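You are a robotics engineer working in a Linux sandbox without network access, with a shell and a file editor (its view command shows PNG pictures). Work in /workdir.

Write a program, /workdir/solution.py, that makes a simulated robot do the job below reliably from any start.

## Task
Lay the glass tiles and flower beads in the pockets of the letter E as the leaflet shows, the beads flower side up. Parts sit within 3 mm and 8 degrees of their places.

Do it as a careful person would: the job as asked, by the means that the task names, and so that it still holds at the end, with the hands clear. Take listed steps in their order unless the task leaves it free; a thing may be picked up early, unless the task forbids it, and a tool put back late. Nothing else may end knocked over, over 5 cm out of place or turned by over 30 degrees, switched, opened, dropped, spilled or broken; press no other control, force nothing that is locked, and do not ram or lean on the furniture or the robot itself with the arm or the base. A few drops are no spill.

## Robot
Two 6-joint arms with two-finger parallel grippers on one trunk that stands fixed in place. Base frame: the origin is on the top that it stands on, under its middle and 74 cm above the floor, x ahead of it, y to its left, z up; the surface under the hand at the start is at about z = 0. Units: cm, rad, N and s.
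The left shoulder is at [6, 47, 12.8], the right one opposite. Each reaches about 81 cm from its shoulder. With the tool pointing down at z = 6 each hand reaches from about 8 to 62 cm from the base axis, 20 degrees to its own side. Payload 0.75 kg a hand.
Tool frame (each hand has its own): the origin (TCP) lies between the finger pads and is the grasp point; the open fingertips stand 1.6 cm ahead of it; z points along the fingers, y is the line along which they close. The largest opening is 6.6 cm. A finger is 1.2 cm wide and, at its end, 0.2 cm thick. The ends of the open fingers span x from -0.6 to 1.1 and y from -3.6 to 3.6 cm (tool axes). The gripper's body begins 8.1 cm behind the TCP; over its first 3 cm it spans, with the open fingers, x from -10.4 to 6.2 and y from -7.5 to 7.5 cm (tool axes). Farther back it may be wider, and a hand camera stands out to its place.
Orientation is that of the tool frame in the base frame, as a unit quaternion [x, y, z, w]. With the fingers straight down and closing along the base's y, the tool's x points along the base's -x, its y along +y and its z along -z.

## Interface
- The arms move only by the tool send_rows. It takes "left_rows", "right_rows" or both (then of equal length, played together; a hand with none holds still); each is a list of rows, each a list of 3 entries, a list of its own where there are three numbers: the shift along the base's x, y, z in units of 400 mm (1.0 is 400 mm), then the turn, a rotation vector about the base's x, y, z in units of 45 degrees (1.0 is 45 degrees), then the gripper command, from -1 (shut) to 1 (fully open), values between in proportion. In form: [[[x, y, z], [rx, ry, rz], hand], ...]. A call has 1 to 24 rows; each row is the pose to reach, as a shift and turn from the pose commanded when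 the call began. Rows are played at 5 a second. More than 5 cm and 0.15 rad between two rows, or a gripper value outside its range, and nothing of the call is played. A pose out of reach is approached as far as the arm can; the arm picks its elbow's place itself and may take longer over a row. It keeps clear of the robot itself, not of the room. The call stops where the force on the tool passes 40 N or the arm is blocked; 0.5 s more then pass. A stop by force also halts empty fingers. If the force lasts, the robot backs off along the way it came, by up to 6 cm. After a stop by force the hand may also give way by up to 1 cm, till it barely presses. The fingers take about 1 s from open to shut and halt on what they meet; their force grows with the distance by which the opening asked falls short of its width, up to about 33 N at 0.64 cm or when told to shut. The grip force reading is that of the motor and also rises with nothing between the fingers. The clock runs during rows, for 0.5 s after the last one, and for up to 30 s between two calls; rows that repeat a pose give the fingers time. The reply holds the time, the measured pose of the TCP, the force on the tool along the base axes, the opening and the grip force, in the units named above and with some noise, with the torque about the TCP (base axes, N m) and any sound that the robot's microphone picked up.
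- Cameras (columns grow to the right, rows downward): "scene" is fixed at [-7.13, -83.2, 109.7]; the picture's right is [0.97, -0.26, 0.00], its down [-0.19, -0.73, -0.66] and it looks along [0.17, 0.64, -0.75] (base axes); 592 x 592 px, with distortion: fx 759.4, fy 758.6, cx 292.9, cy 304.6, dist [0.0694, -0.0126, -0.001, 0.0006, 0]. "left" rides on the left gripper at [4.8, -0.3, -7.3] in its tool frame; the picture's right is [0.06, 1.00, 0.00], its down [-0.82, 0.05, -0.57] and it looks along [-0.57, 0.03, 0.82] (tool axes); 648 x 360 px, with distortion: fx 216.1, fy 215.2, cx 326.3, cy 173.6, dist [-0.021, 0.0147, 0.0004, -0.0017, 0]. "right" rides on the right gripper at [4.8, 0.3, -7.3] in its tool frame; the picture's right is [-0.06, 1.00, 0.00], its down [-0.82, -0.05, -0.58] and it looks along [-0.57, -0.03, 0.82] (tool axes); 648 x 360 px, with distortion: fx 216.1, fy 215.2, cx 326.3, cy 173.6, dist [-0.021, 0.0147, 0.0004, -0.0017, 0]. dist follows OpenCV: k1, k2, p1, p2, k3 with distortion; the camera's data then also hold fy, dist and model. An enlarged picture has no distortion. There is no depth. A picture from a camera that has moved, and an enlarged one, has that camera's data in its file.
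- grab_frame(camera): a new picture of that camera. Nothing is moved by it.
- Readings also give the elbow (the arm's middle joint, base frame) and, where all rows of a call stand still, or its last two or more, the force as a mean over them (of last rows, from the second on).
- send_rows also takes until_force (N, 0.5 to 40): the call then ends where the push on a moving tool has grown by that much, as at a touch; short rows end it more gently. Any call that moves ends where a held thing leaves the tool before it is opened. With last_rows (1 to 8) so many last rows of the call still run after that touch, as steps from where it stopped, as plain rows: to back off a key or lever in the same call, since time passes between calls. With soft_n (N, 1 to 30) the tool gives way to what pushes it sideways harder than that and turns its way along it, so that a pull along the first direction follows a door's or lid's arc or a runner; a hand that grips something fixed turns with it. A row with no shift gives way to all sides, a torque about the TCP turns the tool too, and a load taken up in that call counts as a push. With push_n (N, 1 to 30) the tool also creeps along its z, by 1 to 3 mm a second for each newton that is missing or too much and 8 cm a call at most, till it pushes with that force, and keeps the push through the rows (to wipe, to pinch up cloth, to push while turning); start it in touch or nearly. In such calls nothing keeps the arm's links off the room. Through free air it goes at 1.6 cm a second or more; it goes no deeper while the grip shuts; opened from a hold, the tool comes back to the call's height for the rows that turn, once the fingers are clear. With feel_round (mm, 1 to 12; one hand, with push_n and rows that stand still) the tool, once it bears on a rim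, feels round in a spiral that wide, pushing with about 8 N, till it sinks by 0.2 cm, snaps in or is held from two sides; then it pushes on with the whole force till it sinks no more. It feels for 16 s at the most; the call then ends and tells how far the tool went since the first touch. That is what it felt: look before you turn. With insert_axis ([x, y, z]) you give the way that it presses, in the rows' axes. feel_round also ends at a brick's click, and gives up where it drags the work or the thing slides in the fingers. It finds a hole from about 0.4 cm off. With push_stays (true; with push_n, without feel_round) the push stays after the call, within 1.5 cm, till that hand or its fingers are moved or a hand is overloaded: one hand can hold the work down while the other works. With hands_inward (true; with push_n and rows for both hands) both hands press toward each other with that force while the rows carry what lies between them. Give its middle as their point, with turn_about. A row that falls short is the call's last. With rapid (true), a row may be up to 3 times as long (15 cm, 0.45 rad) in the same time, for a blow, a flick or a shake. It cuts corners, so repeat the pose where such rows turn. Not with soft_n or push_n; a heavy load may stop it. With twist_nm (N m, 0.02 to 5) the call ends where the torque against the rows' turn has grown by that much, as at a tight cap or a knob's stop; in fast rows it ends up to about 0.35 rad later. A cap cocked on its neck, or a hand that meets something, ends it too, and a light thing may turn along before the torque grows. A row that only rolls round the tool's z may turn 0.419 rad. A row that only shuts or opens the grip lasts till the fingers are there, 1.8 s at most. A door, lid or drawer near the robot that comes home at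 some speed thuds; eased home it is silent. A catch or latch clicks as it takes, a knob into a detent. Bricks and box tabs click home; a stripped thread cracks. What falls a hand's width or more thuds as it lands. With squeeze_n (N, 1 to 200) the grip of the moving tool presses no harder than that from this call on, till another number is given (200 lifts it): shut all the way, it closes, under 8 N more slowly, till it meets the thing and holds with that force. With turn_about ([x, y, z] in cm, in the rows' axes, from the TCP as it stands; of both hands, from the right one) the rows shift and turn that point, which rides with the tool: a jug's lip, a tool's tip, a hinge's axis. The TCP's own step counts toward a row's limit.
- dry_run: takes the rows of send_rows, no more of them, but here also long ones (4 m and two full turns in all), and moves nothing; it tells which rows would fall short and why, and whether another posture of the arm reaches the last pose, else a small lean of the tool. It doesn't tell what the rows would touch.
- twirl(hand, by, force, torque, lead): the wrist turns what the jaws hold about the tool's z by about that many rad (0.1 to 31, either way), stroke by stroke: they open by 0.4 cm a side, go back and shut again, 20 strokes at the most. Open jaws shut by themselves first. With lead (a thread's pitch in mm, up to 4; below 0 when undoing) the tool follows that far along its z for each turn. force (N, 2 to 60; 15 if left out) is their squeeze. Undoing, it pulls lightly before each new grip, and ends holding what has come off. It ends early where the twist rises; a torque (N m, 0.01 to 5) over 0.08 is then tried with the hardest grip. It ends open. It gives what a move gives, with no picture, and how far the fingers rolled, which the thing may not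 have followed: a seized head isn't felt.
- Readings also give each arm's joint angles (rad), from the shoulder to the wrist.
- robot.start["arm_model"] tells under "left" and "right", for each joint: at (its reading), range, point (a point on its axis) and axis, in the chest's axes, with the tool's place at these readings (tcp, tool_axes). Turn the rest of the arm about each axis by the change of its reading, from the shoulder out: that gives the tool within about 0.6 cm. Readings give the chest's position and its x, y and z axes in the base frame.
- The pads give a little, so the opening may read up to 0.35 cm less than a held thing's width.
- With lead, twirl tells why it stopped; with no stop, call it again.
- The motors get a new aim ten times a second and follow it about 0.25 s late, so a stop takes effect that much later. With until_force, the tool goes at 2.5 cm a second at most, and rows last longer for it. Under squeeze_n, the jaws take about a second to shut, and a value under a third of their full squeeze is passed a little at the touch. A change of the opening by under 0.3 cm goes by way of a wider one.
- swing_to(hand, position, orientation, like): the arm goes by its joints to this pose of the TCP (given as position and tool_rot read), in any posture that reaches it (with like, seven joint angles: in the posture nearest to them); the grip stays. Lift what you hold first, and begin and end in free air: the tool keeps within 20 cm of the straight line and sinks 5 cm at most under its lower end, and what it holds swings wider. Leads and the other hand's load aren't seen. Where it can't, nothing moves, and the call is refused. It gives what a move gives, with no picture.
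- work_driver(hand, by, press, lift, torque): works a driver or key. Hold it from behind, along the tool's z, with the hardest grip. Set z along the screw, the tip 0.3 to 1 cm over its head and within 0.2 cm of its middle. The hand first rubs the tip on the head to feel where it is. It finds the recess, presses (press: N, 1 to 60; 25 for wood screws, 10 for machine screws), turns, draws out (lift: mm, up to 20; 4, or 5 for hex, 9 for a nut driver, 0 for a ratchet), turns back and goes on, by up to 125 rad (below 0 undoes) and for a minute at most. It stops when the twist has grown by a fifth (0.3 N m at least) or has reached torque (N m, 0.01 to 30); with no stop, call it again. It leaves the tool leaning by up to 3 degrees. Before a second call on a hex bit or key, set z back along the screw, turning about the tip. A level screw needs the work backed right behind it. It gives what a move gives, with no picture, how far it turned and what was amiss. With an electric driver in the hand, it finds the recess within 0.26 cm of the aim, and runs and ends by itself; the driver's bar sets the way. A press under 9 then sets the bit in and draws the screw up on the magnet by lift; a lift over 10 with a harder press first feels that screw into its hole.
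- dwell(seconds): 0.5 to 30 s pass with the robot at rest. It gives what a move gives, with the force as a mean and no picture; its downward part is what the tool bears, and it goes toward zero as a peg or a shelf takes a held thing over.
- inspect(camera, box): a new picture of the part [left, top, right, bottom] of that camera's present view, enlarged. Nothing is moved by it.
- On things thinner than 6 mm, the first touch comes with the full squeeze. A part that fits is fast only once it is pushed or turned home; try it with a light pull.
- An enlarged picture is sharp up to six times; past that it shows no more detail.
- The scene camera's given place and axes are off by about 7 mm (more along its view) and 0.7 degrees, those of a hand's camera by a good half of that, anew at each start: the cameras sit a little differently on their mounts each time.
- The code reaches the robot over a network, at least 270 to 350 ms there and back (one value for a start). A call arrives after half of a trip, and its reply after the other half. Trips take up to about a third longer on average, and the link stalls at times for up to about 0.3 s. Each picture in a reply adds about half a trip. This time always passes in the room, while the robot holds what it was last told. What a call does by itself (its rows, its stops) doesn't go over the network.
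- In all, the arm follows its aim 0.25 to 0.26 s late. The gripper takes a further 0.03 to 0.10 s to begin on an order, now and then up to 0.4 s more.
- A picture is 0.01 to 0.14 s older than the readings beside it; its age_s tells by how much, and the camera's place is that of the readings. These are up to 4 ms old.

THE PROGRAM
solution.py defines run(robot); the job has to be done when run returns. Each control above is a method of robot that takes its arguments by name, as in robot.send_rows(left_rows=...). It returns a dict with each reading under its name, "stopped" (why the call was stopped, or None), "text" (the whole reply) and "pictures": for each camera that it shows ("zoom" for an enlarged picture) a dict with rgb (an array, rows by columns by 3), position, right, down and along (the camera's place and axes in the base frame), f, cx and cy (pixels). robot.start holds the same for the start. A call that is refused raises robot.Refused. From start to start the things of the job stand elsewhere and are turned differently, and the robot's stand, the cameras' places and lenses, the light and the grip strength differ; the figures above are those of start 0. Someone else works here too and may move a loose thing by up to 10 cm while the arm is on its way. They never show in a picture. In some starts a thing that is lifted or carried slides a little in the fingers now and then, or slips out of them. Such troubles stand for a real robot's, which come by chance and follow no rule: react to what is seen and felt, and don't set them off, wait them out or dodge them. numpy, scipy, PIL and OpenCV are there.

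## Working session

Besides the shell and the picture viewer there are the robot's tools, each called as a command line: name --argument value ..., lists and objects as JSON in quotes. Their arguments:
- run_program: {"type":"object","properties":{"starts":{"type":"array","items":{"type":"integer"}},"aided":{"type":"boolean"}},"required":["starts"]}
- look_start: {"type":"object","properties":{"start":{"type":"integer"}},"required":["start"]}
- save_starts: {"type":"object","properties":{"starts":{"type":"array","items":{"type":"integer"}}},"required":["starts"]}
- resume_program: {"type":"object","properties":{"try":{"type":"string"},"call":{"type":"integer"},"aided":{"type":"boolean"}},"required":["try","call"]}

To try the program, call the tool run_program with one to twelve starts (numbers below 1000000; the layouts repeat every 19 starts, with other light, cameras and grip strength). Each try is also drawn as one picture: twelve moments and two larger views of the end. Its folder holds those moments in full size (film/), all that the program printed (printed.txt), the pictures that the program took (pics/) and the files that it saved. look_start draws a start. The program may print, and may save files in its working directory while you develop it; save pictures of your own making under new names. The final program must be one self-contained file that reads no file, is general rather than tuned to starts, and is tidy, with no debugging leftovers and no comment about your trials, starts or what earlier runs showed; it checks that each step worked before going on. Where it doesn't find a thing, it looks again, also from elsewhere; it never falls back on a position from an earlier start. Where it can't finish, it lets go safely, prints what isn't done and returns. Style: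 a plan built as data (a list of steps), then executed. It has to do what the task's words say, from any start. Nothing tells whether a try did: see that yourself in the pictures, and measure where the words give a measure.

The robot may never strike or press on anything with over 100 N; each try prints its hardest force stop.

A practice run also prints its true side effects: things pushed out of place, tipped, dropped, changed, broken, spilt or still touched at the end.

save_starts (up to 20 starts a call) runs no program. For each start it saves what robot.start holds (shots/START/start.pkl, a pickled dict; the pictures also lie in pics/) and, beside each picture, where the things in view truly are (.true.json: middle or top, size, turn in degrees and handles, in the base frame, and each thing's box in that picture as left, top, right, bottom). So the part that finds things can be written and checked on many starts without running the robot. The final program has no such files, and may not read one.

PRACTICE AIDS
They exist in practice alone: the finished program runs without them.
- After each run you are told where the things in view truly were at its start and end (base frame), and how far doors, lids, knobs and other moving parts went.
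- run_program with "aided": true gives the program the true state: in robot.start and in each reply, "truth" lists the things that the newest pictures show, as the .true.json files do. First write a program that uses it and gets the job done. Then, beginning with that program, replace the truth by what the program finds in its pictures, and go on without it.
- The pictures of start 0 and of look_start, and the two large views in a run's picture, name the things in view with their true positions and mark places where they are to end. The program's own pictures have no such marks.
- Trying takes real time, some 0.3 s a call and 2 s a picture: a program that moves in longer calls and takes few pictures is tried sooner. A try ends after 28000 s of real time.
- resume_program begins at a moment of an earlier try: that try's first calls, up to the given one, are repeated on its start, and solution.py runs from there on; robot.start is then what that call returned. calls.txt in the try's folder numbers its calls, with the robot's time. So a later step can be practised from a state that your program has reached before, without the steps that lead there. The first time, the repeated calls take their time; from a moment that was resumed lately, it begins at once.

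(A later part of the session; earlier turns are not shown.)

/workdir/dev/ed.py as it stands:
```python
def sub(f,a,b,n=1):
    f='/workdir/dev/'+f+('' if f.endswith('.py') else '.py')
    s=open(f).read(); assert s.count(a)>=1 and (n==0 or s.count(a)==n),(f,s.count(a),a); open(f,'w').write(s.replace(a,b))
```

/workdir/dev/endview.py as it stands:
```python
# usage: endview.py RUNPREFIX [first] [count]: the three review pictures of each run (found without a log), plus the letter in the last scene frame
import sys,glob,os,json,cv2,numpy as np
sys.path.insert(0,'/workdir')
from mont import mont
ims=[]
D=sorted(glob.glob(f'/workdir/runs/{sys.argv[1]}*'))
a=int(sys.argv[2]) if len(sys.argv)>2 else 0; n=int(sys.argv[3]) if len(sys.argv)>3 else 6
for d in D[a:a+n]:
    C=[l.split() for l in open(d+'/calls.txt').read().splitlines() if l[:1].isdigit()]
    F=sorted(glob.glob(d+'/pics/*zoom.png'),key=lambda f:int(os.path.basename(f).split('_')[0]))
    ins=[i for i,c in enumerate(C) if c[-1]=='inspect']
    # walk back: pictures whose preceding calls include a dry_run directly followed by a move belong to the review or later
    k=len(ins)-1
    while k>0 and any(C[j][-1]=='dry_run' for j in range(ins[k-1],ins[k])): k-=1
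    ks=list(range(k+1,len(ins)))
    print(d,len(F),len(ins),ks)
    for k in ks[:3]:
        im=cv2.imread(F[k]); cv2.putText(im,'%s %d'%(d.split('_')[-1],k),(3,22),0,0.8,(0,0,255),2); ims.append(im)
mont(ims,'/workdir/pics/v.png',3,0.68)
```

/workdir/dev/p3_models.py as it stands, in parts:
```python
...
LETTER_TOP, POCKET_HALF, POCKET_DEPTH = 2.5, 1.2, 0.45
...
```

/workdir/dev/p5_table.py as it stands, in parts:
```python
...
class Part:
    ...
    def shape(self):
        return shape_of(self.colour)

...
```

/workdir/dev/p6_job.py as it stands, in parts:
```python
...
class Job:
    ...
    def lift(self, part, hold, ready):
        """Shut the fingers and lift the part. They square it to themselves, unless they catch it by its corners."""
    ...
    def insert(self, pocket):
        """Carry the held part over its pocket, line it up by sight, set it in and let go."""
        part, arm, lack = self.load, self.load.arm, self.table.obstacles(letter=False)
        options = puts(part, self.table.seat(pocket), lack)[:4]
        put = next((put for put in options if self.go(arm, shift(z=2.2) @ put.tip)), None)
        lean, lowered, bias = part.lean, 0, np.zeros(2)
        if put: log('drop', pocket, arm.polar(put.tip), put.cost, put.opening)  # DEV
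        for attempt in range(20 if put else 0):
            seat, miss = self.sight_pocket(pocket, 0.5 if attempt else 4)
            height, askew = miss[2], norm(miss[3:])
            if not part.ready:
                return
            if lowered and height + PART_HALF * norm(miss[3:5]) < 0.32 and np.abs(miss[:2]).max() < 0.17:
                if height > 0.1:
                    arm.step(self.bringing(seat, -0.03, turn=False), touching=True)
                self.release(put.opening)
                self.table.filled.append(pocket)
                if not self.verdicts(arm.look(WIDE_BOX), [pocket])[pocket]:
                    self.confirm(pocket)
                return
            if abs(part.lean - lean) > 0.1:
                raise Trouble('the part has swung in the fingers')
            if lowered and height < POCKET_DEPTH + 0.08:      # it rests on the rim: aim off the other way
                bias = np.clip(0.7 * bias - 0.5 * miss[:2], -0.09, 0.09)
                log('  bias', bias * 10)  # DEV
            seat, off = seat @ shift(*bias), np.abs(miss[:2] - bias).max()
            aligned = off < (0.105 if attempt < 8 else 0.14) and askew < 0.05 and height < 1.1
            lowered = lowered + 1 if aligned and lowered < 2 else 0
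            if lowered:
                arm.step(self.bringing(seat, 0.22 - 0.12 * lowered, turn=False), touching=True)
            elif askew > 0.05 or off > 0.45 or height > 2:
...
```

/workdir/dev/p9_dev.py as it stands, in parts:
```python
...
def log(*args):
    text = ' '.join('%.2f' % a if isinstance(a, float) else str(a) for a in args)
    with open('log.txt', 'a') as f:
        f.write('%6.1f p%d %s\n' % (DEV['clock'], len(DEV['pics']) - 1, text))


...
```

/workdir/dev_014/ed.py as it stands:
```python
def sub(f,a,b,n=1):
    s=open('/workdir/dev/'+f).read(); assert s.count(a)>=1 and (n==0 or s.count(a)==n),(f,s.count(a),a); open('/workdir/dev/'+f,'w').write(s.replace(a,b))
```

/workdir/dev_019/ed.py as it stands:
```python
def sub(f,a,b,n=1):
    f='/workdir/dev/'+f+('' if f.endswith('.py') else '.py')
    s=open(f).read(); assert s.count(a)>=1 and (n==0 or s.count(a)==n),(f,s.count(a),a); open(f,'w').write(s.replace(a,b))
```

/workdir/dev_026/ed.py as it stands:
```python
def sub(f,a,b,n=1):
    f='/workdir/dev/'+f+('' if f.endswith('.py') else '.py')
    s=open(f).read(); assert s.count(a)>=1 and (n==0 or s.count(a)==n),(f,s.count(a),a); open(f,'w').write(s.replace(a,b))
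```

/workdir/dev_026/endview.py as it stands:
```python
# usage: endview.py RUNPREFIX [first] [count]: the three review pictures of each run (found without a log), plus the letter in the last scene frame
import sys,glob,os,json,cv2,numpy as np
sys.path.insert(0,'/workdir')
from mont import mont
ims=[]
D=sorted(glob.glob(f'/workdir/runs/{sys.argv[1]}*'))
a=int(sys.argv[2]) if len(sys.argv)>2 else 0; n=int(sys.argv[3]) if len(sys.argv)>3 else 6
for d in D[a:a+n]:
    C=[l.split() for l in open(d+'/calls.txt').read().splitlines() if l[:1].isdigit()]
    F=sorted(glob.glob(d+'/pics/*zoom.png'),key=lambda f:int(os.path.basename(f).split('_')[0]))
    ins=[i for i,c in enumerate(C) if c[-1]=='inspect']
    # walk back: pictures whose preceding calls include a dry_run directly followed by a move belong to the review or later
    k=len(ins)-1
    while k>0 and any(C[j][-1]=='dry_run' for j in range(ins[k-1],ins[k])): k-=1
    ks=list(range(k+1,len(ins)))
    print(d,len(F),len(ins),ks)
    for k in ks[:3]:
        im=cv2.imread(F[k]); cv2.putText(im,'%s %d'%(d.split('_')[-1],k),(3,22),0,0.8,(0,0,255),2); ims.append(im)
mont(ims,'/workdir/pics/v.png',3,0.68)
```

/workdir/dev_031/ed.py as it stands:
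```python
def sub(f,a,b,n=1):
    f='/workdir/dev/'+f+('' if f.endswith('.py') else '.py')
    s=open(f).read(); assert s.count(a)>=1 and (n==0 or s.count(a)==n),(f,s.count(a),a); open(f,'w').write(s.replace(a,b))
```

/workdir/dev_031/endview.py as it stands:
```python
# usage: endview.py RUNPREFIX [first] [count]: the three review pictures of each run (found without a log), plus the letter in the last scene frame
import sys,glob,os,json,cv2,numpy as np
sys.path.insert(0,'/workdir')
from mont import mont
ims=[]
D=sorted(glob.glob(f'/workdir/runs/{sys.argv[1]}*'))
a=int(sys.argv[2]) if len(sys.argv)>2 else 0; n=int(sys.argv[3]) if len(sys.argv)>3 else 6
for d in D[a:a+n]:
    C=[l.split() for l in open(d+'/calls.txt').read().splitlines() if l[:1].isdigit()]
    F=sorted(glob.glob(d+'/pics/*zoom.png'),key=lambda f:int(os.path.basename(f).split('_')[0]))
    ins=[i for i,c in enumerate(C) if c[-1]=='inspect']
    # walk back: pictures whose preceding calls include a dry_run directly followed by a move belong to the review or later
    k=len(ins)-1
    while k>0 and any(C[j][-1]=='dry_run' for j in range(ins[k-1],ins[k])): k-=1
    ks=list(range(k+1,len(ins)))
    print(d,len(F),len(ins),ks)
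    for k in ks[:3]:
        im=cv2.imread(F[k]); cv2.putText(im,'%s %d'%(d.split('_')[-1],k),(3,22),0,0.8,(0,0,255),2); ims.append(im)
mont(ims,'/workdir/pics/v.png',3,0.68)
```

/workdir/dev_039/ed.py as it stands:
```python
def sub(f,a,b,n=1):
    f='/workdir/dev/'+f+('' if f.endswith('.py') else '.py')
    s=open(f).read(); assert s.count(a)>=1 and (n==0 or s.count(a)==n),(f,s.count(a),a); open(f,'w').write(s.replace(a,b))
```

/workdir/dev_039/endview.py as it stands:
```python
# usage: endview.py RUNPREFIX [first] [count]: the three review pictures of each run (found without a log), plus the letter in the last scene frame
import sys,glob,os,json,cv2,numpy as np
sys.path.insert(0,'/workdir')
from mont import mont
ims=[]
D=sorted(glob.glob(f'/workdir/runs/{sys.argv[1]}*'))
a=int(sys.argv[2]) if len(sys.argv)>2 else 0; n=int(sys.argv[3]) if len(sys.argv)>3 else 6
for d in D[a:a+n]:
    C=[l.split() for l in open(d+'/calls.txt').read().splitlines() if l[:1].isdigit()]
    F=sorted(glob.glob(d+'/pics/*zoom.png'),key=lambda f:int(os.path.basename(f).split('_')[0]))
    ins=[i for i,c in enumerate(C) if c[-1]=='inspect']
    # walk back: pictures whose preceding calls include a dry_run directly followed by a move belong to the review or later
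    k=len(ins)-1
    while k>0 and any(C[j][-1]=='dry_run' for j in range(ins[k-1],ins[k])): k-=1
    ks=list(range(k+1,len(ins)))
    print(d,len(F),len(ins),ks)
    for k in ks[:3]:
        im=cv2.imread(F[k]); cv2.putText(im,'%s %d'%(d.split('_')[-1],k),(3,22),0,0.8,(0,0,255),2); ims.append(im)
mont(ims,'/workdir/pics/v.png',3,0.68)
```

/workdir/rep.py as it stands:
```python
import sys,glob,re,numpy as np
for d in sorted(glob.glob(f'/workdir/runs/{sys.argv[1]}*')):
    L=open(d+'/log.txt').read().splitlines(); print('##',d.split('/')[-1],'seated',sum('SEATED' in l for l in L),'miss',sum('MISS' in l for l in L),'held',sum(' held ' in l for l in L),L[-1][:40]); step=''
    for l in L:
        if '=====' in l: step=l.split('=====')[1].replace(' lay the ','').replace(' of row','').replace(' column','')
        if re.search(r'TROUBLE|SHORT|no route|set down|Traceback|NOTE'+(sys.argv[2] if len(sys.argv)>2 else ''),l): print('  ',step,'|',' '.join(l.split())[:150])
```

```bash
cd /workdir && cat >> dev/t_ins.py <<'E'
# replay the controller's state
low=[];lift=[];deep=[]
for r in R:
    lowered=0;bias=np.zeros(2);prev=None;act=None
    for k,m in enumerate(r['m']):
        m=np.array(m); miss=np.r_[m[:3]/10,np.radians(m[3:6])]; h=miss[2]; askew=np.linalg.norm(miss[3:])
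        if act=='low1': low.append((r['out'],r['lean'],*prev[:6],*m[:6]))
        if act=='lift' and prev[2]<5.6: lift.append((r['out'],prev[2],m[2],np.hypot(*(m[:2]-bias*10))))
        if lowered and h+1.1*np.linalg.norm(miss[3:5])<0.32:
            if np.abs(miss[:2]).max()<0.17: break
            deep.append((r['run'],r['p'],k,m[:6],len(r['m'])))
        if lowered and h<0.53: bias=np.clip(0.7*bias-0.5*miss[:2],-.09,.09)
        off=np.abs(miss[:2]-bias).max()
        al=off<(0.105 if k<8 else 0.14) and askew<0.05 and h<1.1
        lowered=lowered+1 if al and lowered<2 else 0
        act='low%d'%lowered if lowered else 'turn' if askew>0.05 or off>0.45 or h>2 else 'lift'
        prev=m
low=np.array(low);lift=np.array(lift)
np.set_printoptions(precision=2,suppress=True,linewidth=200)
ok=low[:,10]<3.2
print('first lowerings',len(low),ok.mean())
for a,b in((0,.5),(.5,1),(1,1.5),(1.5,2),(2,3)):
    s=(abs(low[:,7])>=a)&(abs(low[:,7])<b); print('yaw',a,b,s.sum(),'%.2f'%ok[s].mean())
for a,b in((0,.3),(.3,.6),(.6,.8),(.8,1.1),(1.1,3)):
    e=abs(low[:,2:4]).max(1); s=(e>=a)&(e<b); print('off',a,b,s.sum(),'%.2f'%ok[s].mean())
for a,b in ((0,48),(48,54),(54,58),(58,62),(62,80)):
    s=(low[:,0]>=a)&(low[:,0]<b); t=(lift[:,0]>=a)&(lift[:,0]<b)
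    print('out',a,b,s.sum(),'%.2f'%ok[s].mean(),'lift',t.sum(),np.quantile(lift[t,2],[.1,.25,.5,.75,.9]),np.quantile(lift[t,3],[.5,.9]))
print('heights of failed lowerings',np.histogram(low[~ok,10],[3.2,3.6,4,4.4,4.8,5,5.3,5.6,6,7,12])[0])
for d in deep: print(d)
E
python3 dev/t_ins.py 029 030 037 038 039 040 | tail -n +24
```

```text
first lowerings 1230 0.908130081300813
yaw 0 0.5 1161 0.92
yaw 0.5 1 64 0.80
yaw 1 1.5 3 0.33
yaw 1.5 2 0 nan
yaw 2 3 2 0.00
off 0 0.3 160 0.89
off 0.3 0.6 382 0.93
off 0.6 0.8 306 0.91
off 0.8 1.1 361 0.90
off 1.1 3 21 0.76
out 0 48 339 0.91 lift 57 [4.94 6.19 7.21 8.77 9.88] [1.52 2.77]
out 48 54 432 0.94 lift 134 [4.81 5.4  6.49 7.97 9.46] [1.21 2.35]
out 54 58 246 0.91 lift 144 [4.56 4.99 6.05 7.78 9.22] [1.34 2.15]
out 58 62 143 0.90 lift 97 [ 4.61  5.04  6.05  9.23 11.25] [1.43 2.37]
out 62 80 70 0.67 lift 61 [ 4.63  5.1   7.03  8.73 11.39] [1.37 2.33]
heights of failed lowerings [21 35 13  8  6  3  9  3  7  8]
('040_start400009', 'p25', 5, array([-1.83,  0.44,  1.2 ,  0.08, -0.37,  0.81]), 20)/workdir/dev/t_ins.py:46: RuntimeWarning: Mean of empty slice.
  s=(abs(low[:,7])>=a)&(abs(low[:,7])<b); print('yaw',a,b,s.sum(),'%.2f'%ok[s].mean())
numpy/_core/_methods.py:144: RuntimeWarning: invalid value encountered in scalar divide
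  ret = ret.dtype.type(ret / rcount)
```

```bash
cd /workdir && python3 - <<'E'
exec(open('dev/ed.py').read())
sub('p6_job',"height, askew = miss[2], norm(miss[3:])","height, askew = miss[2], norm(miss[3:] * [1, 1, 1 if part.shape.round else 2])")
sub('p6_job',"np.abs(miss[:2]).max() < 0.17:","np.abs(miss[:2]).max() < 0.21:")
sub('p6_job',"height < POCKET_DEPTH + 0.08:","height < POCKET_DEPTH + 0.12:")
E
python3 build.py; python3 - <<'E'
import glob,re,collections
c=collections.defaultdict(list)
for d in glob.glob('/workdir/runs/0[234]*'):
    try: L=open(d+'/log.txt').read().splitlines()
    except: continue
    s=int(d.split('start')[1])%19
    o=[float(l.split('[')[1].split()[0]) for l in L if ' drop (' in l]
    if o: c[s].append(sum(x>=62 for x in o))
for s in sorted(c): print(s,c[s])
print([(s,s%19) for s in range(500000,500040)])
E
```

```text
1933 lines
0 [1, 1, 0, 0, 0, 0, 0, 0, 0]
1 [0, 0, 0, 0, 0, 0, 0]
2 [3, 2, 4, 2, 2]
3 [1, 1, 1, 1, 1, 1]
4 [1, 0, 0, 0, 0, 0]
5 [0, 0, 0, 0, 0]
6 [1, 1, 0, 1, 1]
7 [2, 1, 2, 1, 1]
8 [2, 2, 2, 2]
9 [0, 0, 0, 0]
10 [1, 0, 1, 0, 1, 0, 0, 2, 0, 2, 1, 0, 2, 2, 2, 0]
11 [0, 0, 0, 0]
12 [1, 1, 1, 1, 1, 1, 1]
13 [0, 1, 0, 1, 0]
14 [0, 0, 0, 0, 0, 0, 0]
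15 [0, 0, 0, 0, 0]
16 [0, 0, 0, 0, 0]
17 [0, 0, 0, 0, 0, 0]
18 [1, 1, 1, 1, 1, 1]
[(500000, 15), (500001, 16), (500002, 17), (500003, 18), (500004, 0), (500005, 1), (500006, 2), (500007, 3), (500008, 4), (500009, 5), (500010, 6), (500011, 7), (500012, 8), (500013, 9), (500014, 10), (500015, 11), (500016, 12), (500017, 13), (500018, 14), (500019, 15), (500020, 16), (500021, 17), (500022, 18), (500023, 0), (500024, 1), (500025, 2), (500026, 3), (500027, 4), (500028, 5), (500029, 6), (500030, 7), (500031, 8), (500032, 9), (500033, 10), (500034, 11), (500035, 12), (500036, 13), (500037, 14), (500038, 15), (500039, 16)]
```

run_program --starts '[400009,500006,500025,500044,500063,500012,500031,500011,500014,500009,500013,500015]'

```text
start 400009: the program ran to its end; ended at 1020 s after 764 calls; force stops 0; side effects: none; picture: runs/041_start400009/film.png
truly, at the start (base frame, cm): pocketed ee letter middle [40.6, 0.4, 1.3], turned -81.0 degrees; glass tile middle [23.3, -1.8, 0.6], turned -124.0 degrees; glass tile middle [9.3, 8.6, 0.6], turned 140.0 degrees; flower bead middle [17.7, -1.6, 0.6], turned 78.0 degrees; glass tile middle [30.3, 36.0, 0.6], turned 47.0 degrees; glass tile middle [19.6, 21.7, 0.6], turned -19.0 degrees; flower bead middle [47.5, 27.1, 0.6], turned 114.0 degrees; glass tile middle [15.9, 31.3, 0.6], turned -146.0 degrees; glass tile middle [43.6, -36.7, 0.6], turned 75.0 degrees; flower bead middle [32.0, -12.9, 1.0], turned 147.0 degrees; glass tile middle [46.5, -19.6, 0.6], turned 1.0 degrees; glass tile middle [36.9, -13.4, 1.0], turned -9.0 degrees; glass tile middle [18.6, -17.6, 0.6], turned 115.0 degrees; glass tile middle [16.0, -30.4, 0.6], turned -77.0 degrees; glass tile middle [11.0, -26.2,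 0.6], turned -42.0 degrees; flower bead middle [31.4, -31.0, 0.6], turned -95.0 degrees
truly, at the end (base frame, cm): pocketed ee letter middle [41.1, 0.3, 1.3], turned -83.0 degrees; glass tile middle [49.5, 5.9, 2.7], turned -173.0 degrees; glass tile middle [49.8, 3.0, 2.7], turned -173.0 degrees; glass tile middle [41.2, -1.2, 2.7], turned 97.0 degrees; flower bead middle [50.5, -3.1, 2.7], turned 53.0 degrees; glass tile middle [46.6, 5.5, 2.7], turned 97.0 degrees; glass tile middle [43.5, 5.2, 2.7], turned 7.0 degrees; flower bead middle [40.6, 4.7, 2.7], turned 142.0 degrees; glass tile middle [34.6, 4.0, 2.7], turned -83.0 degrees; glass tile middle [32.4, -2.2, 2.7], turned -173.0 degrees; flower bead middle [41.6, -4.1, 2.7], turned -165.0 degrees; glass tile middle [37.5, 4.4, 2.7], turned 97.0 degrees; glass tile middle [40.9, 1.8, 2.7], turned 7.0 degrees; glass tile middle [50.3, 0.0, 2.7], turned 97.0 degrees; glass tile middle [32.1, 0.8, 2.7], turned -173.0 degrees; glass tile middle [31.7, 3.7, 2.7], turned 7.0 degrees

start 500006: the program ran to its end; ended at 736 s after 591 calls; force stops 0; side effects: none; picture: runs/041_start500006/film.png
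truly, at the start (base frame, cm): pocketed ee letter middle [40.6, 0.4, 1.3], turned -81.0 degrees; glass tile middle [23.3, -1.8, 0.6], turned -124.0 degrees; glass tile middle [9.3, 8.6, 0.6], turned 140.0 degrees; glass tile middle [50.1, -14.5, 0.6], turned 130.0 degrees; flower bead middle [17.7, -1.6, 0.6], turned 78.0 degrees; glass tile middle [30.3, 36.0, 0.6], turned 47.0 degrees; glass tile middle [19.6, 21.7, 0.6], turned -19.0 degrees; flower bead middle [47.5, 27.1, 0.6], turned 114.0 degrees; glass tile middle [15.9, 31.3, 0.6], turned -146.0 degrees; glass tile middle [43.6, -36.7, 0.6], turned 75.0 degrees; flower bead middle [32.0, -12.9, 1.0], turned 147.0 degrees; glass tile middle [46.5, -19.6, 0.6], turned 1.0 degrees; glass tile middle [36.9, -13.4, 1.0], turned -9.0 degrees; glass tile middle [18.6, -17.6, 0.6], turned 115.0 degrees; glass tile middle [16.0, -30.4, 0.6], turned -77.0 degrees; glass tile middle [11.0, -26.2, 0.6], turned -42.0 degrees
truly, at the end (base frame, cm): pocketed ee letter middle [40.9, 0.4, 1.3], turned -82.0 degrees; glass tile middle [49.1, 6.1, 2.7], turned -172.0 degrees; glass tile middle [49.6, 3.2, 2.7], turned -172.0 degrees; glass tile middle [41.1, -1.0, 2.7], turned 98.0 degrees; flower bead middle [50.3, -2.9, 2.7], turned 52.0 degrees; glass tile middle [34.3, 4.1, 2.7], turned 98.0 degrees; glass tile middle [43.3, 5.3, 2.7], turned 8.0 degrees; flower bead middle [40.2, 4.9, 2.7], turned 143.0 degrees; glass tile middle [46.2, 5.7, 2.7], turned 8.0 degrees; glass tile middle [31.3, 3.6, 2.7], turned -172.0 degrees; flower bead middle [41.4, -4.1, 2.7], turned -173.0 degrees; glass tile middle [37.2, 4.4, 2.7], turned 98.0 degrees; glass tile middle [40.6, 1.8, 2.7], turned 8.0 degrees; glass tile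 middle [49.9, 0.2, 2.7], turned 98.0 degrees; glass tile middle [31.8, 0.7, 2.7], turned -172.0 degrees; glass tile middle [32.1, -2.3, 2.7], turned 8.0 degrees

start 500025: the program ran to its end; ended at 757 s after 603 calls; force stops 0; side effects: none; picture: runs/041_start500025/film.png
truly, at the start (base frame, cm): pocketed ee letter middle [40.6, 0.4, 1.3], turned -81.0 degrees; glass tile middle [23.3, -1.8, 0.6], turned -124.0 degrees; glass tile middle [9.3, 8.6, 0.6], turned 140.0 degrees; glass tile middle [50.1, -14.5, 0.6], turned 130.0 degrees; flower bead middle [17.7, -1.6, 0.6], turned 78.0 degrees; glass tile middle [30.3, 36.0, 0.6], turned 47.0 degrees; glass tile middle [19.6, 21.7, 0.6], turned -19.0 degrees; flower bead middle [47.5, 27.1, 0.6], turned 114.0 degrees; glass tile middle [15.9, 31.3, 0.6], turned -146.0 degrees; glass tile middle [43.6, -36.7, 0.6], turned 75.0 degrees; flower bead middle [32.0, -12.9, 1.0], turned 147.0 degrees; glass tile middle [46.5, -19.6, 0.6], turned 1.0 degrees; glass tile middle [36.9, -13.4, 1.0], turned -9.0 degrees; glass tile middle [18.6, -17.6, 0.6], turned 115.0 degrees; glass tile middle [16.0, -30.4, 0.6], turned -77.0 degrees; glass tile middle [11.0, -26.2, 0.6], turned -42.0 degrees
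truly, at the end (base frame, cm): pocketed ee letter middle [40.7, 0.5, 1.3], turned -82.0 degrees; glass tile middle [48.9, 6.3, 2.7], turned -172.0 degrees; glass tile middle [49.4, 3.4, 2.7], turned -172.0 degrees; glass tile middle [40.9, -1.0, 2.7], turned 98.0 degrees; flower bead middle [50.2, -2.7, 2.7], turned 54.0 degrees; glass tile middle [46.0, 5.8, 2.7], turned 99.0 degrees; glass tile middle [43.0, 5.5, 2.7], turned -82.0 degrees; flower bead middle [40.1, 4.9, 2.7], turned 144.0 degrees; glass tile middle [34.0, 4.2, 2.7], turned -81.0 degrees; glass tile middle [32.1, -2.2, 2.7], turned -172.0 degrees; flower bead middle [41.3, -4.0, 2.7], turned -172.0 degrees; glass tile middle [37.1, 4.6, 2.7], turned 98.0 degrees; glass tile middle [40.4, 1.9, 2.7], turned 8.0 degrees; glass tile middle [49.9, 0.4, 2.7], turned 98.0 degrees; glass tile middle [31.6, 0.7, 2.7], turned -171.0 degrees; glass tile middle [31.1, 3.7, 2.7], turned 8.0 degrees

start 500044: the program ran to its end; ended at 751 s after 611 calls; force stops 0; side effects: none; picture: runs/041_start500044/film.png
truly, at the start (base frame, cm): pocketed ee letter middle [40.6, 0.4, 1.3], turned -81.0 degrees; glass tile middle [23.3, -1.8, 0.6], turned -124.0 degrees; glass tile middle [9.3, 8.6, 0.6], turned 140.0 degrees; glass tile middle [50.1, -14.5, 0.6], turned 130.0 degrees; flower bead middle [17.7, -1.6, 0.6], turned 78.0 degrees; glass tile middle [30.3, 36.0, 0.6], turned 47.0 degrees; glass tile middle [19.6, 21.7, 0.6], turned -19.0 degrees; flower bead middle [47.5, 27.1, 0.6], turned 114.0 degrees; glass tile middle [15.9, 31.3, 0.6], turned -146.0 degrees; glass tile middle [43.6, -36.7, 0.6], turned 75.0 degrees; flower bead middle [32.0, -12.9, 1.0], turned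 147.0 degrees; glass tile middle [46.5, -19.6, 0.6], turned 1.0 degrees; glass tile middle [36.9, -13.4, 1.0], turned -9.0 degrees; glass tile middle [18.6, -17.6, 0.6], turned 115.0 degrees; glass tile middle [16.0, -30.4, 0.6], turned -77.0 degrees; glass tile middle [11.0, -26.2, 0.6], turned -42.0 degrees
truly, at the end (base frame, cm): pocketed ee letter middle [40.7, 0.4, 1.3], turned -84.0 degrees; glass tile middle [49.1, 5.9, 2.7], turned -174.0 degrees; glass tile middle [49.5, 2.9, 2.7], turned -174.0 degrees; glass tile middle [31.9, -2.1, 2.7], turned 96.0 degrees; flower bead middle [50.2, -3.0, 2.7], turned 50.0 degrees; glass tile middle [46.2, 5.4, 2.7], turned 97.0 degrees; glass tile middle [43.2, 5.2, 2.7], turned 97.0 degrees; flower bead middle [40.3, 4.8, 2.7], turned 142.0 degrees; glass tile middle [34.3, 4.1, 2.7], turned -83.0 degrees; glass tile middle [40.8, -1.1, 2.7], turned 97.0 degrees; flower bead middle [41.1, -4.2, 2.7], turned -174.0 degrees; glass tile middle [37.3, 4.5, 2.7], turned 96.0 degrees; glass tile middle [40.5, 1.8, 2.7], turned 6.0 degrees; glass tile middle [49.8, -0.1, 2.7], turned 96.0 degrees; glass tile middle [31.6, 0.8, 2.7], turned 6.0 degrees; glass tile middle [31.2, 3.8, 2.7], turned -84.0 degrees

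start 500063: the program ran to its end; ended at 705 s after 577 calls; force stops 0; side effects: none; picture: runs/041_start500063/film.png
truly, at the start (base frame, cm): pocketed ee letter middle [40.6, 0.4, 1.3], turned -81.0 degrees; glass tile middle [23.3, -1.8, 0.6], turned -124.0 degrees; glass tile middle [9.3, 8.6, 0.6], turned 140.0 degrees; glass tile middle [50.1, -14.5, 0.6], turned 130.0 degrees; flower bead middle [17.7, -1.6, 0.6], turned 78.0 degrees; glass tile middle [30.3, 36.0, 0.6], turned 47.0 degrees; glass tile middle [19.6, 21.7, 0.6], turned -19.0 degrees; flower bead middle [47.5, 27.1, 0.6], turned 114.0 degrees; glass tile middle [15.9, 31.3, 0.6], turned -146.0 degrees; glass tile middle [43.6, -36.7, 0.6], turned 75.0 degrees; flower bead middle [32.0, -12.9, 1.0], turned 147.0 degrees; glass tile middle [46.5, -19.6, 0.6], turned 1.0 degrees; glass tile middle [36.9, -13.4, 1.0], turned -9.0 degrees; glass tile middle [18.6, -17.6, 0.6], turned 115.0 degrees; glass tile middle [16.0, -30.4, 0.6], turned -77.0 degrees; glass tile middle [11.0, -26.2, 0.6], turned -42.0 degrees
truly, at the end (base frame, cm): pocketed ee letter middle [40.8, 0.4, 1.3], turned -82.0 degrees; glass tile middle [49.0, 6.1, 2.7], turned -172.0 degrees; glass tile middle [49.4, 3.1, 2.7], turned -172.0 degrees; glass tile middle [49.8, 0.1, 2.7], turned 97.0 degrees; flower bead middle [50.3, -2.9, 2.7], turned 54.0 degrees; glass tile middle [46.1, 5.7, 2.7], turned 98.0 degrees; glass tile middle [43.1, 5.2, 2.7], turned -83.0 degrees; flower bead middle [40.1, 4.8, 2.7], turned 143.0 degrees; glass tile middle [34.2, 4.1, 2.7], turned -82.0 degrees; glass tile middle [40.9, -1.2, 2.7], turned 98.0 degrees; flower bead middle [41.4, -4.1, 2.7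], turned -173.0 degrees; glass tile middle [37.1, 4.3, 2.7], turned 98.0 degrees; glass tile middle [40.5, 1.8, 2.7], turned 8.0 degrees; glass tile middle [31.2, 3.5, 2.7], turned 8.0 degrees; glass tile middle [31.6, 0.6, 2.7], turned -172.0 degrees; glass tile middle [32.0, -2.4, 2.7], turned 8.0 degrees

start 500012: the program ran to its end; ended at 762 s after 606 calls; force stops 0; side effects: none; picture: runs/041_start500012/film.png
truly, at the start (base frame, cm): pocketed ee letter middle [33.0, 11.2, 1.3], turned -85.0 degrees; glass tile middle [32.5, 33.7, 1.0], turned 175.0 degrees; glass tile middle [21.2, 42.6, 0.6], turned 101.0 degrees; glass tile middle [35.1, 23.2, 1.0], turned -128.0 degrees; flower bead middle [32.2, 44.0, 0.6], turned 21.0 degrees; glass tile middle [20.3, 26.4, 1.0], turned -164.0 degrees; glass tile middle [14.3, 30.9, 0.6], turned -35.0 degrees; flower bead middle [43.0, 34.2, 0.6], turned -21.0 degrees; glass tile middle [43.6, 43.3, 0.6], turned 85.0 degrees; glass tile middle [26.1, -26.4, 0.6], turned -83.0 degrees; flower bead middle [45.3, -23.0, 0.6], turned 111.0 degrees; glass tile middle [42.7, -10.0, 0.6], turned -170.0 degrees; glass tile middle [32.8, -4.7, 1.0], turned -151.0 degrees; glass tile middle [10.1, -8.7, 0.6], turned -78.0 degrees; glass tile middle [26.3, -21.2, 0.6], turned 1.0 degrees; flower bead middle [42.6, 0.3, 0.6], turned -49.0 degrees
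truly, at the end (base frame, cm): pocketed ee letter middle [33.0, 11.3, 1.3], turned -85.0 degrees; glass tile middle [23.5, 15.0, 2.7], turned 95.0 degrees; glass tile middle [35.6, 16.0, 2.7], turned 5.0 degrees; glass tile middle [41.5, 16.6, 2.7], turned -175.0 degrees; flower bead middle [42.4, 7.7, 2.7], turned -40.0 degrees; glass tile middle [38.5, 16.4, 2.7], turned -84.0 degrees; glass tile middle [41.8, 13.6, 2.7], turned -85.0 degrees; flower bead middle [32.6, 15.7, 2.7], turned 95.0 degrees; glass tile middle [26.5, 15.2, 2.7], turned 5.0 degrees; glass tile middle [33.1, 9.8, 2.7], turned 5.0 degrees; flower bead middle [33.3, 6.7, 2.7], turned -175.0 degrees; glass tile middle [23.8, 11.9, 2.7], turned -85.0 degrees; glass tile middle [32.8, 12.8, 2.7], turned -175.0 degrees; glass tile middle [24.2, 8.9, 2.7], turned -84.0 degrees; glass tile middle [29.6, 15.5, 2.7], turned -85.0 degrees; glass tile middle [42.0, 10.7, 2.7], turned 5.0 degrees

start 500031: the program ran to its end; ended at 674 s after 550 calls; force stops 0; side effects: none; picture: runs/041_start500031/film.png
truly, at the start (base frame, cm): pocketed ee letter middle [33.0, 11.2, 1.3], turned -85.0 degrees; glass tile middle [32.5, 33.7, 1.0], turned 175.0 degrees; glass tile middle [21.2, 42.6, 0.6], turned 101.0 degrees; glass tile middle [35.1, 23.2, 1.0], turned -128.0 degrees; flower bead middle [32.2, 44.0, 0.6], turned 21.0 degrees; glass tile middle [20.3, 26.4, 1.0], turned -164.0 degrees; glass tile middle [14.3, 30.9, 0.6], turned -35.0 degrees; flower bead middle [43.0, 34.2, 0.6], turned -21.0 degrees; glass tile middle [43.6, 43.3, 0.6], turned 85.0 degrees; glass tile middle [26.1, -26.4, 0.6], turned -83.0 degrees; flower bead middle [45.3, -23.0, 0.6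], turned 111.0 degrees; glass tile middle [42.7, -10.0, 0.6], turned -170.0 degrees; glass tile middle [32.8, -4.7, 1.0], turned -151.0 degrees; glass tile middle [6.1, -19.2, 0.6], turned -108.0 degrees; glass tile middle [10.1, -8.7, 0.6], turned -78.0 degrees; glass tile middle [26.3, -21.2, 0.6], turned 1.0 degrees
truly, at the end (base frame, cm): pocketed ee letter middle [33.4, 11.5, 1.3], turned -83.0 degrees; glass tile middle [24.7, 8.8, 2.7], turned 97.0 degrees; glass tile middle [35.8, 16.3, 2.7], turned 7.0 degrees; glass tile middle [41.7, 17.1, 2.7], turned -173.0 degrees; flower bead middle [42.8, 8.2, 2.7], turned -38.0 degrees; glass tile middle [26.9, 15.2, 2.7], turned -83.0 degrees; glass tile middle [42.1, 14.1, 2.7], turned -83.0 degrees; flower bead middle [32.8, 15.8, 2.7], turned 97.0 degrees; glass tile middle [38.9, 16.6, 2.7], turned 7.0 degrees; glass tile middle [33.7, 10.0, 2.7], turned 7.0 degrees; flower bead middle [33.9, 6.9, 2.7], turned -174.0 degrees; glass tile middle [24.3, 11.8, 2.7], turned -83.0 degrees; glass tile middle [33.3, 12.9, 2.7], turned -173.0 degrees; glass tile middle [42.6, 11.2, 2.7], turned -83.0 degrees; glass tile middle [29.9, 15.5, 2.7], turned -82.0 degrees; glass tile middle [23.9, 14.8, 2.7], turned 7.0 degrees

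start 500011: the program ran to its end; ended at 722 s after 522 calls; force stops 0; side effects: none; picture: runs/041_start500011/film.png
truly, at the start (base frame, cm): pocketed ee letter middle [36.6, 6.4, 1.3], turned -91.0 degrees; glass tile middle [40.1, 18.0, 1.0], turned 159.0 degrees; glass tile middle [48.5, 20.3, 0.6], turned -47.0 degrees; glass tile middle [49.6, 25.2, 0.6], turned -50.0 degrees; flower bead middle [19.3, 32.1, 0.6], turned -28.0 degrees; glass tile middle [15.5, 19.4, 0.6], turned 67.0 degrees; glass tile middle [21.2, 9.2, 0.6], turned 25.0 degrees; flower bead middle [36.3, 39.4, 0.6], turned -53.0 degrees; glass tile middle [38.9, 29.3, 1.0], turned -106.0 degrees; glass tile middle [21.8, -19.8, 0.6], turned -25.0 degrees; flower bead middle [19.8, 2.0, 0.6], turned 146.0 degrees; glass tile middle [43.7, -3.4, 0.6], turned -84.0 degrees; glass tile middle [28.4, -29.1, 0.6], turned 97.0 degrees; glass tile middle [10.2, -10.3, 0.6], turned -45.0 degrees; glass tile middle [22.6, -29.2, 0.6], turned -24.0 degrees; glass tile middle [26.7, -8.1, 1.0], turned -111.0 degrees
truly, at the end (base frame, cm): pocketed ee letter middle [37.2, 6.5, 1.3], turned -89.0 degrees; glass tile middle [28.2, 10.8, 2.7], turned 91.0 degrees; glass tile middle [40.2, 10.9, 2.7], turned 1.0 degrees; glass tile middle [37.2, 5.0, 2.7], turned 2.0 degrees; flower bead middle [46.3, 2.2, 2.7], turned -135.0 degrees; glass tile middle [43.1, 11.1, 2.7], turned -179.0 degrees; glass tile middle [34.2, 11.0, 2.7], turned 1.0 degrees; flower bead middle [37.1, 10.9, 2.7], turned -45.0 degrees; glass tile middle [31.1, 10.9, 2.7], turned -89.0 degrees; glass tile middle [28.2, 4.8, 2.7], turned 91.0 degrees; flower bead middle [37.2, 2.0, 2.7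], turned 136.0 degrees; glass tile middle [46.3, 8.0, 2.7], turned -89.0 degrees; glass tile middle [37.2, 7.9, 2.7], turned -179.0 degrees; glass tile middle [46.1, 11.1, 2.7], turned 1.0 degrees; glass tile middle [28.2, 7.8, 2.7], turned 1.0 degrees; glass tile middle [46.2, 5.1, 2.7], turned 1.0 degrees

start 500014: the program ran to its end; ended at 696 s after 564 calls; force stops 0; side effects: none; picture: runs/041_start500014/film.png
truly, at the start (base frame, cm): pocketed ee letter middle [34.0, 11.2, 1.3], turned 96.0 degrees; glass tile middle [25.5, 24.6, 1.0], turned -178.0 degrees; glass tile middle [47.4, 24.7, 0.6], turned -11.0 degrees; glass tile middle [28.1, 37.4, 1.0], turned -13.0 degrees; flower bead middle [37.0, 24.4, 1.0], turned 137.0 degrees; glass tile middle [40.0, 46.2, 0.6], turned -179.0 degrees; glass tile middle [47.1, 41.4, 0.6], turned -3.0 degrees; flower bead middle [34.2, 35.2, 1.0], turned -150.0 degrees; glass tile middle [31.1, 48.3, 0.6], turned -101.0 degrees; glass tile middle [34.6, -21.4, 0.6], turned -68.0 degrees; flower bead middle [45.8, -18.8, 0.6], turned 93.0 degrees; glass tile middle [46.6, 0.4, 0.6], turned -44.0 degrees; glass tile middle [32.6, 0.8, 0.6], turned -87.0 degrees; glass tile middle [57.1, -12.9, 0.6], turned -108.0 degrees; glass tile middle [17.3, 13.9, 0.6], turned 143.0 degrees; glass tile middle [40.3, -13.4, 1.0], turned 167.0 degrees
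truly, at the end (base frame, cm): pocketed ee letter middle [34.3, 11.7, 1.3], turned 96.0 degrees; glass tile middle [43.7, 8.1, 2.7], turned -174.0 degrees; glass tile middle [31.8, 6.9, 2.7], turned 6.0 degrees; glass tile middle [34.1, 13.2, 2.7], turned -84.0 degrees; flower bead middle [42.9, 17.1, 2.7], turned 95.0 degrees; glass tile middle [28.8, 6.6, 2.7], turned -174.0 degrees; glass tile middle [43.4, 11.1, 2.7], turned 6.0 degrees; flower bead middle [33.9, 16.1, 2.7], turned 141.0 degrees; glass tile middle [34.5, 10.1, 2.7], turned -174.0 degrees; glass tile middle [25.8, 6.4, 2.7], turned -85.0 degrees; flower bead middle [34.7, 7.1, 2.7], turned 50.0 degrees; glass tile middle [25.5, 9.2, 2.7], turned 6.0 degrees; glass tile middle [40.7, 7.7, 2.7], turned 6.0 degrees; glass tile middle [43.1, 14.1, 2.7], turned -84.0 degrees; glass tile middle [37.7, 7.5, 2.7], turned 96.0 degrees; glass tile middle [25.2, 12.2, 2.7], turned -175.0 degrees

start 500009: the program ran to its end; ended at 710 s after 544 calls; force stops 0; side effects: none; picture: runs/041_start500009/film.png
truly, at the start (base frame, cm): pocketed ee letter middle [26.8, -0.2, 1.3], turned -88.0 degrees; glass tile middle [36.9, 11.9, 0.6], turned 97.0 degrees; glass tile middle [7.5, 30.1, 0.6], turned 149.0 degrees; flower bead middle [21.5, 36.7, 0.6], turned -137.0 degrees; glass tile middle [28.2, 21.3, 1.0], turned -29.0 degrees; glass tile middle [11.6, -1.3, 0.6], turned -151.0 degrees; flower bead middle [23.4, 16.1, 1.0], turned 79.0 degrees; glass tile middle [31.6, 35.4, 0.6], turned 172.0 degrees; glass tile middle [5.3, -28.4, 0.6], turned 33.0 degrees; flower bead middle [38.0, -22.7, 0.6], turned -123.0 degrees; glass tile middle [24.3, -34.7, 0.6], turned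 160.0 degrees; glass tile middle [34.9, -13.2, 0.6], turned 44.0 degrees; glass tile middle [6.0, -23.6, 0.6], turned 144.0 degrees; glass tile middle [24.5, -15.8, 1.0], turned 152.0 degrees; glass tile middle [7.2, -33.2, 0.6], turned 69.0 degrees; flower bead middle [36.1, 21.9, 0.6], turned 152.0 degrees
truly, at the end (base frame, cm): pocketed ee letter middle [26.8, -0.1, 1.3], turned -88.0 degrees; glass tile middle [35.5, 4.7, 2.7], turned 92.0 degrees; glass tile middle [29.6, 4.5, 2.7], turned -178.0 degrees; glass tile middle [17.8, -2.0, 2.7], turned 92.0 degrees; flower bead middle [17.9, -4.9, 2.7], turned -178.0 degrees; glass tile middle [26.7, 1.4, 2.7], turned -88.0 degrees; glass tile middle [35.6, 1.8, 2.7], turned -178.0 degrees; flower bead middle [26.5, 4.4, 2.7], turned 137.0 degrees; glass tile middle [32.5, 4.7, 2.7], turned -177.0 degrees; glass tile middle [26.8, -1.7, 2.7], turned 2.0 degrees; flower bead middle [26.9, -4.6, 2.7], turned -133.0 degrees; glass tile middle [17.8, 1.1, 2.7], turned -178.0 degrees; glass tile middle [20.6, 4.1, 2.7], turned -88.0 degrees; glass tile middle [35.8, -1.2, 2.7], turned -178.0 degrees; glass tile middle [23.6, 4.2, 2.7], turned -178.0 degrees; glass tile middle [17.6, 4.0, 2.7], turned 2.0 degrees

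start 500013: the program ran to its end; ended at 760 s after 587 calls; force stops 0; side effects: none; picture: runs/041_start500013/film.png
truly, at the start (base frame, cm): pocketed ee letter middle [26.6, -3.9, 1.3], turned -87.0 degrees; glass tile middle [22.7, 20.4, 1.0], turned -34.0 degrees; glass tile middle [21.1, 10.2, 1.0], turned 119.0 degrees; glass tile middle [28.0, 11.3, 1.0], turned -150.0 degrees; flower bead middle [36.3, 31.1, 0.6], turned -102.0 degrees; glass tile middle [10.1, -6.2, 0.6], turned -33.0 degrees; glass tile middle [36.6, 8.5, 0.6], turned -173.0 degrees; flower bead middle [14.2, 32.5, 0.6], turned -96.0 degrees; glass tile middle [16.2, 22.4, 1.0], turned 137.0 degrees; glass tile middle [34.7, -30.1, 0.6], turned 100.0 degrees; flower bead middle [33.5, -40.3, 0.6], turned 88.0 degrees; glass tile middle [16.5, -28.4, 1.0], turned -168.0 degrees; glass tile middle [1.9, -29.1, 0.6], turned -67.0 degrees; glass tile middle [8.4, -14.9, 0.6], turned 47.0 degrees; glass tile middle [2.3, -13.0, 0.6], turned -105.0 degrees; glass tile middle [27.5, -26.7, 1.0], turned 95.0 degrees
truly, at the end (base frame, cm): pocketed ee letter middle [26.9, -3.9, 1.3], turned -87.0 degrees; glass tile middle [35.6, 1.0, 2.7], turned -87.0 degrees; glass tile middle [29.7, 0.9, 2.7], turned 93.0 degrees; glass tile middle [17.6, 0.3, 2.7], turned -177.0 degrees; flower bead middle [18.1, -8.8, 2.7], turned -177.0 degrees; glass tile middle [20.7, 0.4, 2.7], turned -87.0 degrees; glass tile middle [23.7, 0.5, 2.7], turned -177.0 degrees; flower bead middle [27.1, -8.4, 2.7], turned 48.0 degrees; glass tile middle [32.6, 1.0, 2.7], turned -177.0 degrees; glass tile middle [18.0, -5.9, 2.7], turned -177.0 degrees; flower bead middle [26.6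, 0.6, 2.7], turned 93.0 degrees; glass tile middle [17.8, -2.8, 2.7], turned -177.0 degrees; glass tile middle [26.8, -2.4, 2.7], turned -87.0 degrees; glass tile middle [27.0, -5.3, 2.7], turned 93.0 degrees; glass tile middle [35.8, -1.9, 2.7], turned -177.0 degrees; glass tile middle [36.0, -4.9, 2.7], turned -177.0 degrees

start 500015: the program ran to its end; ended at 654 s after 492 calls; force stops 0; side effects: none; picture: runs/041_start500015/film.png
truly, at the start (base frame, cm): pocketed ee letter middle [30.0, 0.0, 1.3], turned -90.0 degrees; glass tile middle [2.6, 17.1, 0.6], turned 73.0 degrees; glass tile middle [9.0, 26.3, 0.6], turned 136.0 degrees; glass tile middle [20.8, 27.1, 1.0], turned 138.0 degrees; flower bead middle [12.6, -8.0, 0.6], turned -169.0 degrees; glass tile middle [18.0, 35.6, 0.6], turned -62.0 degrees; glass tile middle [13.0, 34.0, 0.6], turned 145.0 degrees; flower bead middle [24.6, 34.8, 0.6], turned 154.0 degrees; glass tile middle [43.4, 17.2, 0.6], turned 19.0 degrees; glass tile middle [13.1, 17.1, 0.6], turned -164.0 degrees; flower bead middle [33.8, -24.0, 1.0], turned 48.0 degrees; glass tile middle [32.2, -34.0, 0.6], turned 59.0 degrees; glass tile middle [44.5, -15.5, 0.6], turned 0.0 degrees; glass tile middle [12.6, -0.4, 0.6], turned 26.0 degrees; glass tile middle [18.4, -32.2, 0.6], turned 4.0 degrees; glass tile middle [27.2, -33.7, 0.6], turned -125.0 degrees
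truly, at the end (base frame, cm): pocketed ee letter middle [30.6, 0.2, 1.3], turned -90.0 degrees; glass tile middle [39.6, -1.2, 2.7], turned 90.0 degrees; glass tile middle [33.5, 4.8, 2.7], turned 91.0 degrees; glass tile middle [39.5, 4.8, 2.7], turned 90.0 degrees; flower bead middle [39.6, -4.3, 2.7], turned -180.0 degrees; glass tile middle [24.6, 4.6, 2.7], turned 1.0 degrees; glass tile middle [27.5, 4.6, 2.7], turned 91.0 degrees; flower bead middle [30.5, 4.7, 2.7], turned -179.0 degrees; glass tile middle [36.5, 4.7, 2.7], turned -179.0 degrees; glass tile middle [21.6, -1.4, 2.7], turned -180.0 degrees; flower bead middle [30.6, -4.4, 2.7], turned 90.0 degrees; glass tile middle [39.5, 1.8, 2.7], turned 90.0 degrees; glass tile middle [30.5, 1.6, 2.7], turned 0.0 degrees; glass tile middle [21.5, 4.6, 2.7], turned 0.0 degrees; glass tile middle [21.7, 1.6, 2.7], turned 90.0 degrees; glass tile middle [30.6, -1.4, 2.7], turned -90.0 degrees
```

```bash
cd /workdir; python3 rep.py 041 | grep -v "no route\|NOTE search\|unconfirmed" | cut -c1-170 | head -100; cat runs/041*/printed.txt; python3 dev/t_ins.py 041 2>/dev/null | tail -32;  python3 dev/endview.py 041 0 6 >/dev/null; cp pics/v.png pics/v1.png; python3 dev/endview.py 041 6 6 > /dev/null
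```

```text
## 041_start400009 seated 42 miss 99 held 28 1019.7 p258 cpu 68.62
   blue bead 4, 4 | 547.7 p138 TROUBLE the part does not sit in its pocket
   blue bead 4, 4 | 563.8 p141 NOTE examine blue [41.2 -4.2 2.5] 0.71 [41.54 -3.98 2.71] [ 8.09 90.25] True
   blue bead 4, 4 | 581.4 p145 set down [ 28. -18. 0.] [36.38 0.92 0.52 -0.13 0.15] 0.00
   blue bead 4, 4 | 646.7 p160 TROUBLE the part does not sit in its pocket
   blue bead 4, 4 | 662.8 p163 NOTE examine blue [41.2 -4.2 2.5] 0.72 [41.6 -3.97 2.7 ] [ 7.99 60.79] True
   blue bead 4, 4 | 677.7 p166 NOTE poor hold
   blue bead 4, 4 | 677.7 p166 set down [ 28. -15. 0.] [38.74 0.97 0.64 -0.03 0.14] 0.00
   red bead 1, 4 | 752.8 p189 TROUBLE the part has swung in the fingers
   red bead 1, 4 | 767.9 p195 NOTE poor hold
   red bead 1, 4 | 767.9 p195 set down [19. -6. 0.] [43.11 1.26 0.64 -0.32 0.51] 0.00
   red bead 7, 4 | 830.4 p212 TROUBLE the part is not where it was
   white tile 6, 1 | 937.4 p241 NOTE swing
   white tile 6, 1 | 941.4 p241 SHORT [ 2.24 0.8 3.2 -0.02 0. 0. ] None clock: 941.4
   white tile 6, 1 | 941.4 p241 TROUBLE the hand did not get where it was sent
## 041_start500006 seated 33 miss 107 held 19  735.5 p218 cpu 46.82
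   white tile 2, 1 | 556.1 p161 TROUBLE the part is not where it was
## 041_start500009 seated 35 miss 86 held 17  710.0 p191 cpu 46.09
## 041_start500011 seated 32 miss 77 held 18  721.4 p181 cpu 43.10
## 041_start500012 seated 33 miss 84 held 24  762.0 p211 cpu 52.93
   green tile 1, 1 | 88.2 p14 TROUBLE the part is not where it was
   green tile 1, 3 | 146.9 p29 set down [10. 6. 0.] [53.15 1.5 0.64 0.18 -0.01] 0.00
## 041_start500013 seated 36 miss 79 held 16  759.9 p200 cpu 51.50
   red bead 1, 4 | 526.0 p137 NOTE second descent
   red bead 1, 4 | 534.8 p139 NOTE second descent
   red bead 1, 4 | 534.8 p139 TROUBLE the fingers do not get round the part
## 041_start500014 seated 38 miss 74 held 18  695.9 p191 cpu 47.92
   green tile 1, 3 | 120.1 p25 TROUBLE the part is not where it was
   green tile 7, 3 | 239.8 p60 set down [10. 12. 0.] [59.2 1.5 0.98 0.18 0.55] 0.00
## 041_start500015 seated 32 miss 72 held 17  654.1 p169 cpu 42.69
## 041_start500025 seated 32 miss 99 held 20  756.9 p217 cpu 48.77
## 041_start500031 seated 34 miss 77 held 16  673.5 p190 cpu 45.17
   green tile 1, 1 | 86.5 p14 TROUBLE the part is not where it was
## 041_start500044 seated 34 miss 91 held 17  750.9 p213 cpu 50.53
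   white tile 6, 1 | 667.2 p192 NOTE swing
   white tile 6, 1 | 670.4 p192 SHORT [ 2.15 0.5 4.06 -0.02 0. 0. ] None clock: 670.4
   white tile 6, 1 | 670.4 p192 TROUBLE the hand did not get where it was sent
## 041_start500063 seated 33 miss 92 held 21  704.6 p203 cpu 46.37
   green tile 1, 3 | 120.2 p25 NOTE poor hold
   green tile 1, 3 | 120.2 p25 set down [16. 9. 0.] [39.23 -1.33 0.95 -1.66 0.75] 0.24
   green tile 1, 3 | 126.9 p27 NOTE poor hold
40 48 neg 7 mean 4.1 >=10: 0 >=15: 0 max 5
40 48 0 22 mean 4.5 >=10: 0 >=15: 0 max 7
40 48 pos<.45 4 mean 5.2 >=10: 0 >=15: 0 max 6
48 54 neg 8 mean 4.6 >=10: 0 >=15: 0 max 8
48 54 0 51 mean 5.3 >=10: 3 >=15: 0 max 11
48 54 pos<.45 1 mean 5.0 >=10: 0 >=15: 0 max 5
48 54 pos 1 mean 5.0 >=10: 0 >=15: 0 max 5
54 58 neg 2 mean 5.5 >=10: 0 >=15: 0 max 7
54 58 0 29 mean 5.4 >=10: 0 >=15: 0 max 9
54 58 pos<.45 15 mean 5.5 >=10: 0 >=15: 0 max 8
58 62 neg 1 mean 7.0 >=10: 0 >=15: 0 max 7
58 62 pos<.45 32 mean 5.8 >=10: 2 >=15: 0 max 10
62 80 pos<.45 11 mean 5.2 >=10: 0 >=15: 0 max 7
62 80 pos 6 mean 8.2 >=10: 2 >=15: 0 max 11
first lowerings 209 0.9043062200956937
yaw 0 0.5 204 0.91
yaw 0.5 1 5 0.80
yaw 1 1.5 0 nan
yaw 1.5 2 0 nan
yaw 2 3 0 nan
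off 0 0.3 28 0.96
off 0.3 0.6 59 0.93
off 0.6 0.8 49 0.88
off 0.8 1.1 67 0.88
off 1.1 3 6 0.83
out 0 48 40 0.95 lift 6 [5.3  5.79 6.81 7.   7.06] [0.89 1.07]
out 48 54 67 0.90 lift 21 [4.57 4.95 7.   8.83 9.02] [1.35 2.45]
out 54 58 49 0.90 lift 25 [4.7  5.32 6.55 8.24 9.4 ] [1.25 1.87]
out 58 62 35 0.94 lift 33 [ 4.72  4.9   6.05  9.07 10.03] [1.18 1.8 ]
out 62 80 18 0.78 lift 19 [4.94 5.31 5.65 7.   8.59] [1.27 2.92]
heights of failed lowerings [5 5 6 1 1 0 1 0 1 0]
('041_start500009', 'p98', 3, array([ 1.81, -0.42,  1.32,  0.39,  0.53,  0.09]), 4)
```

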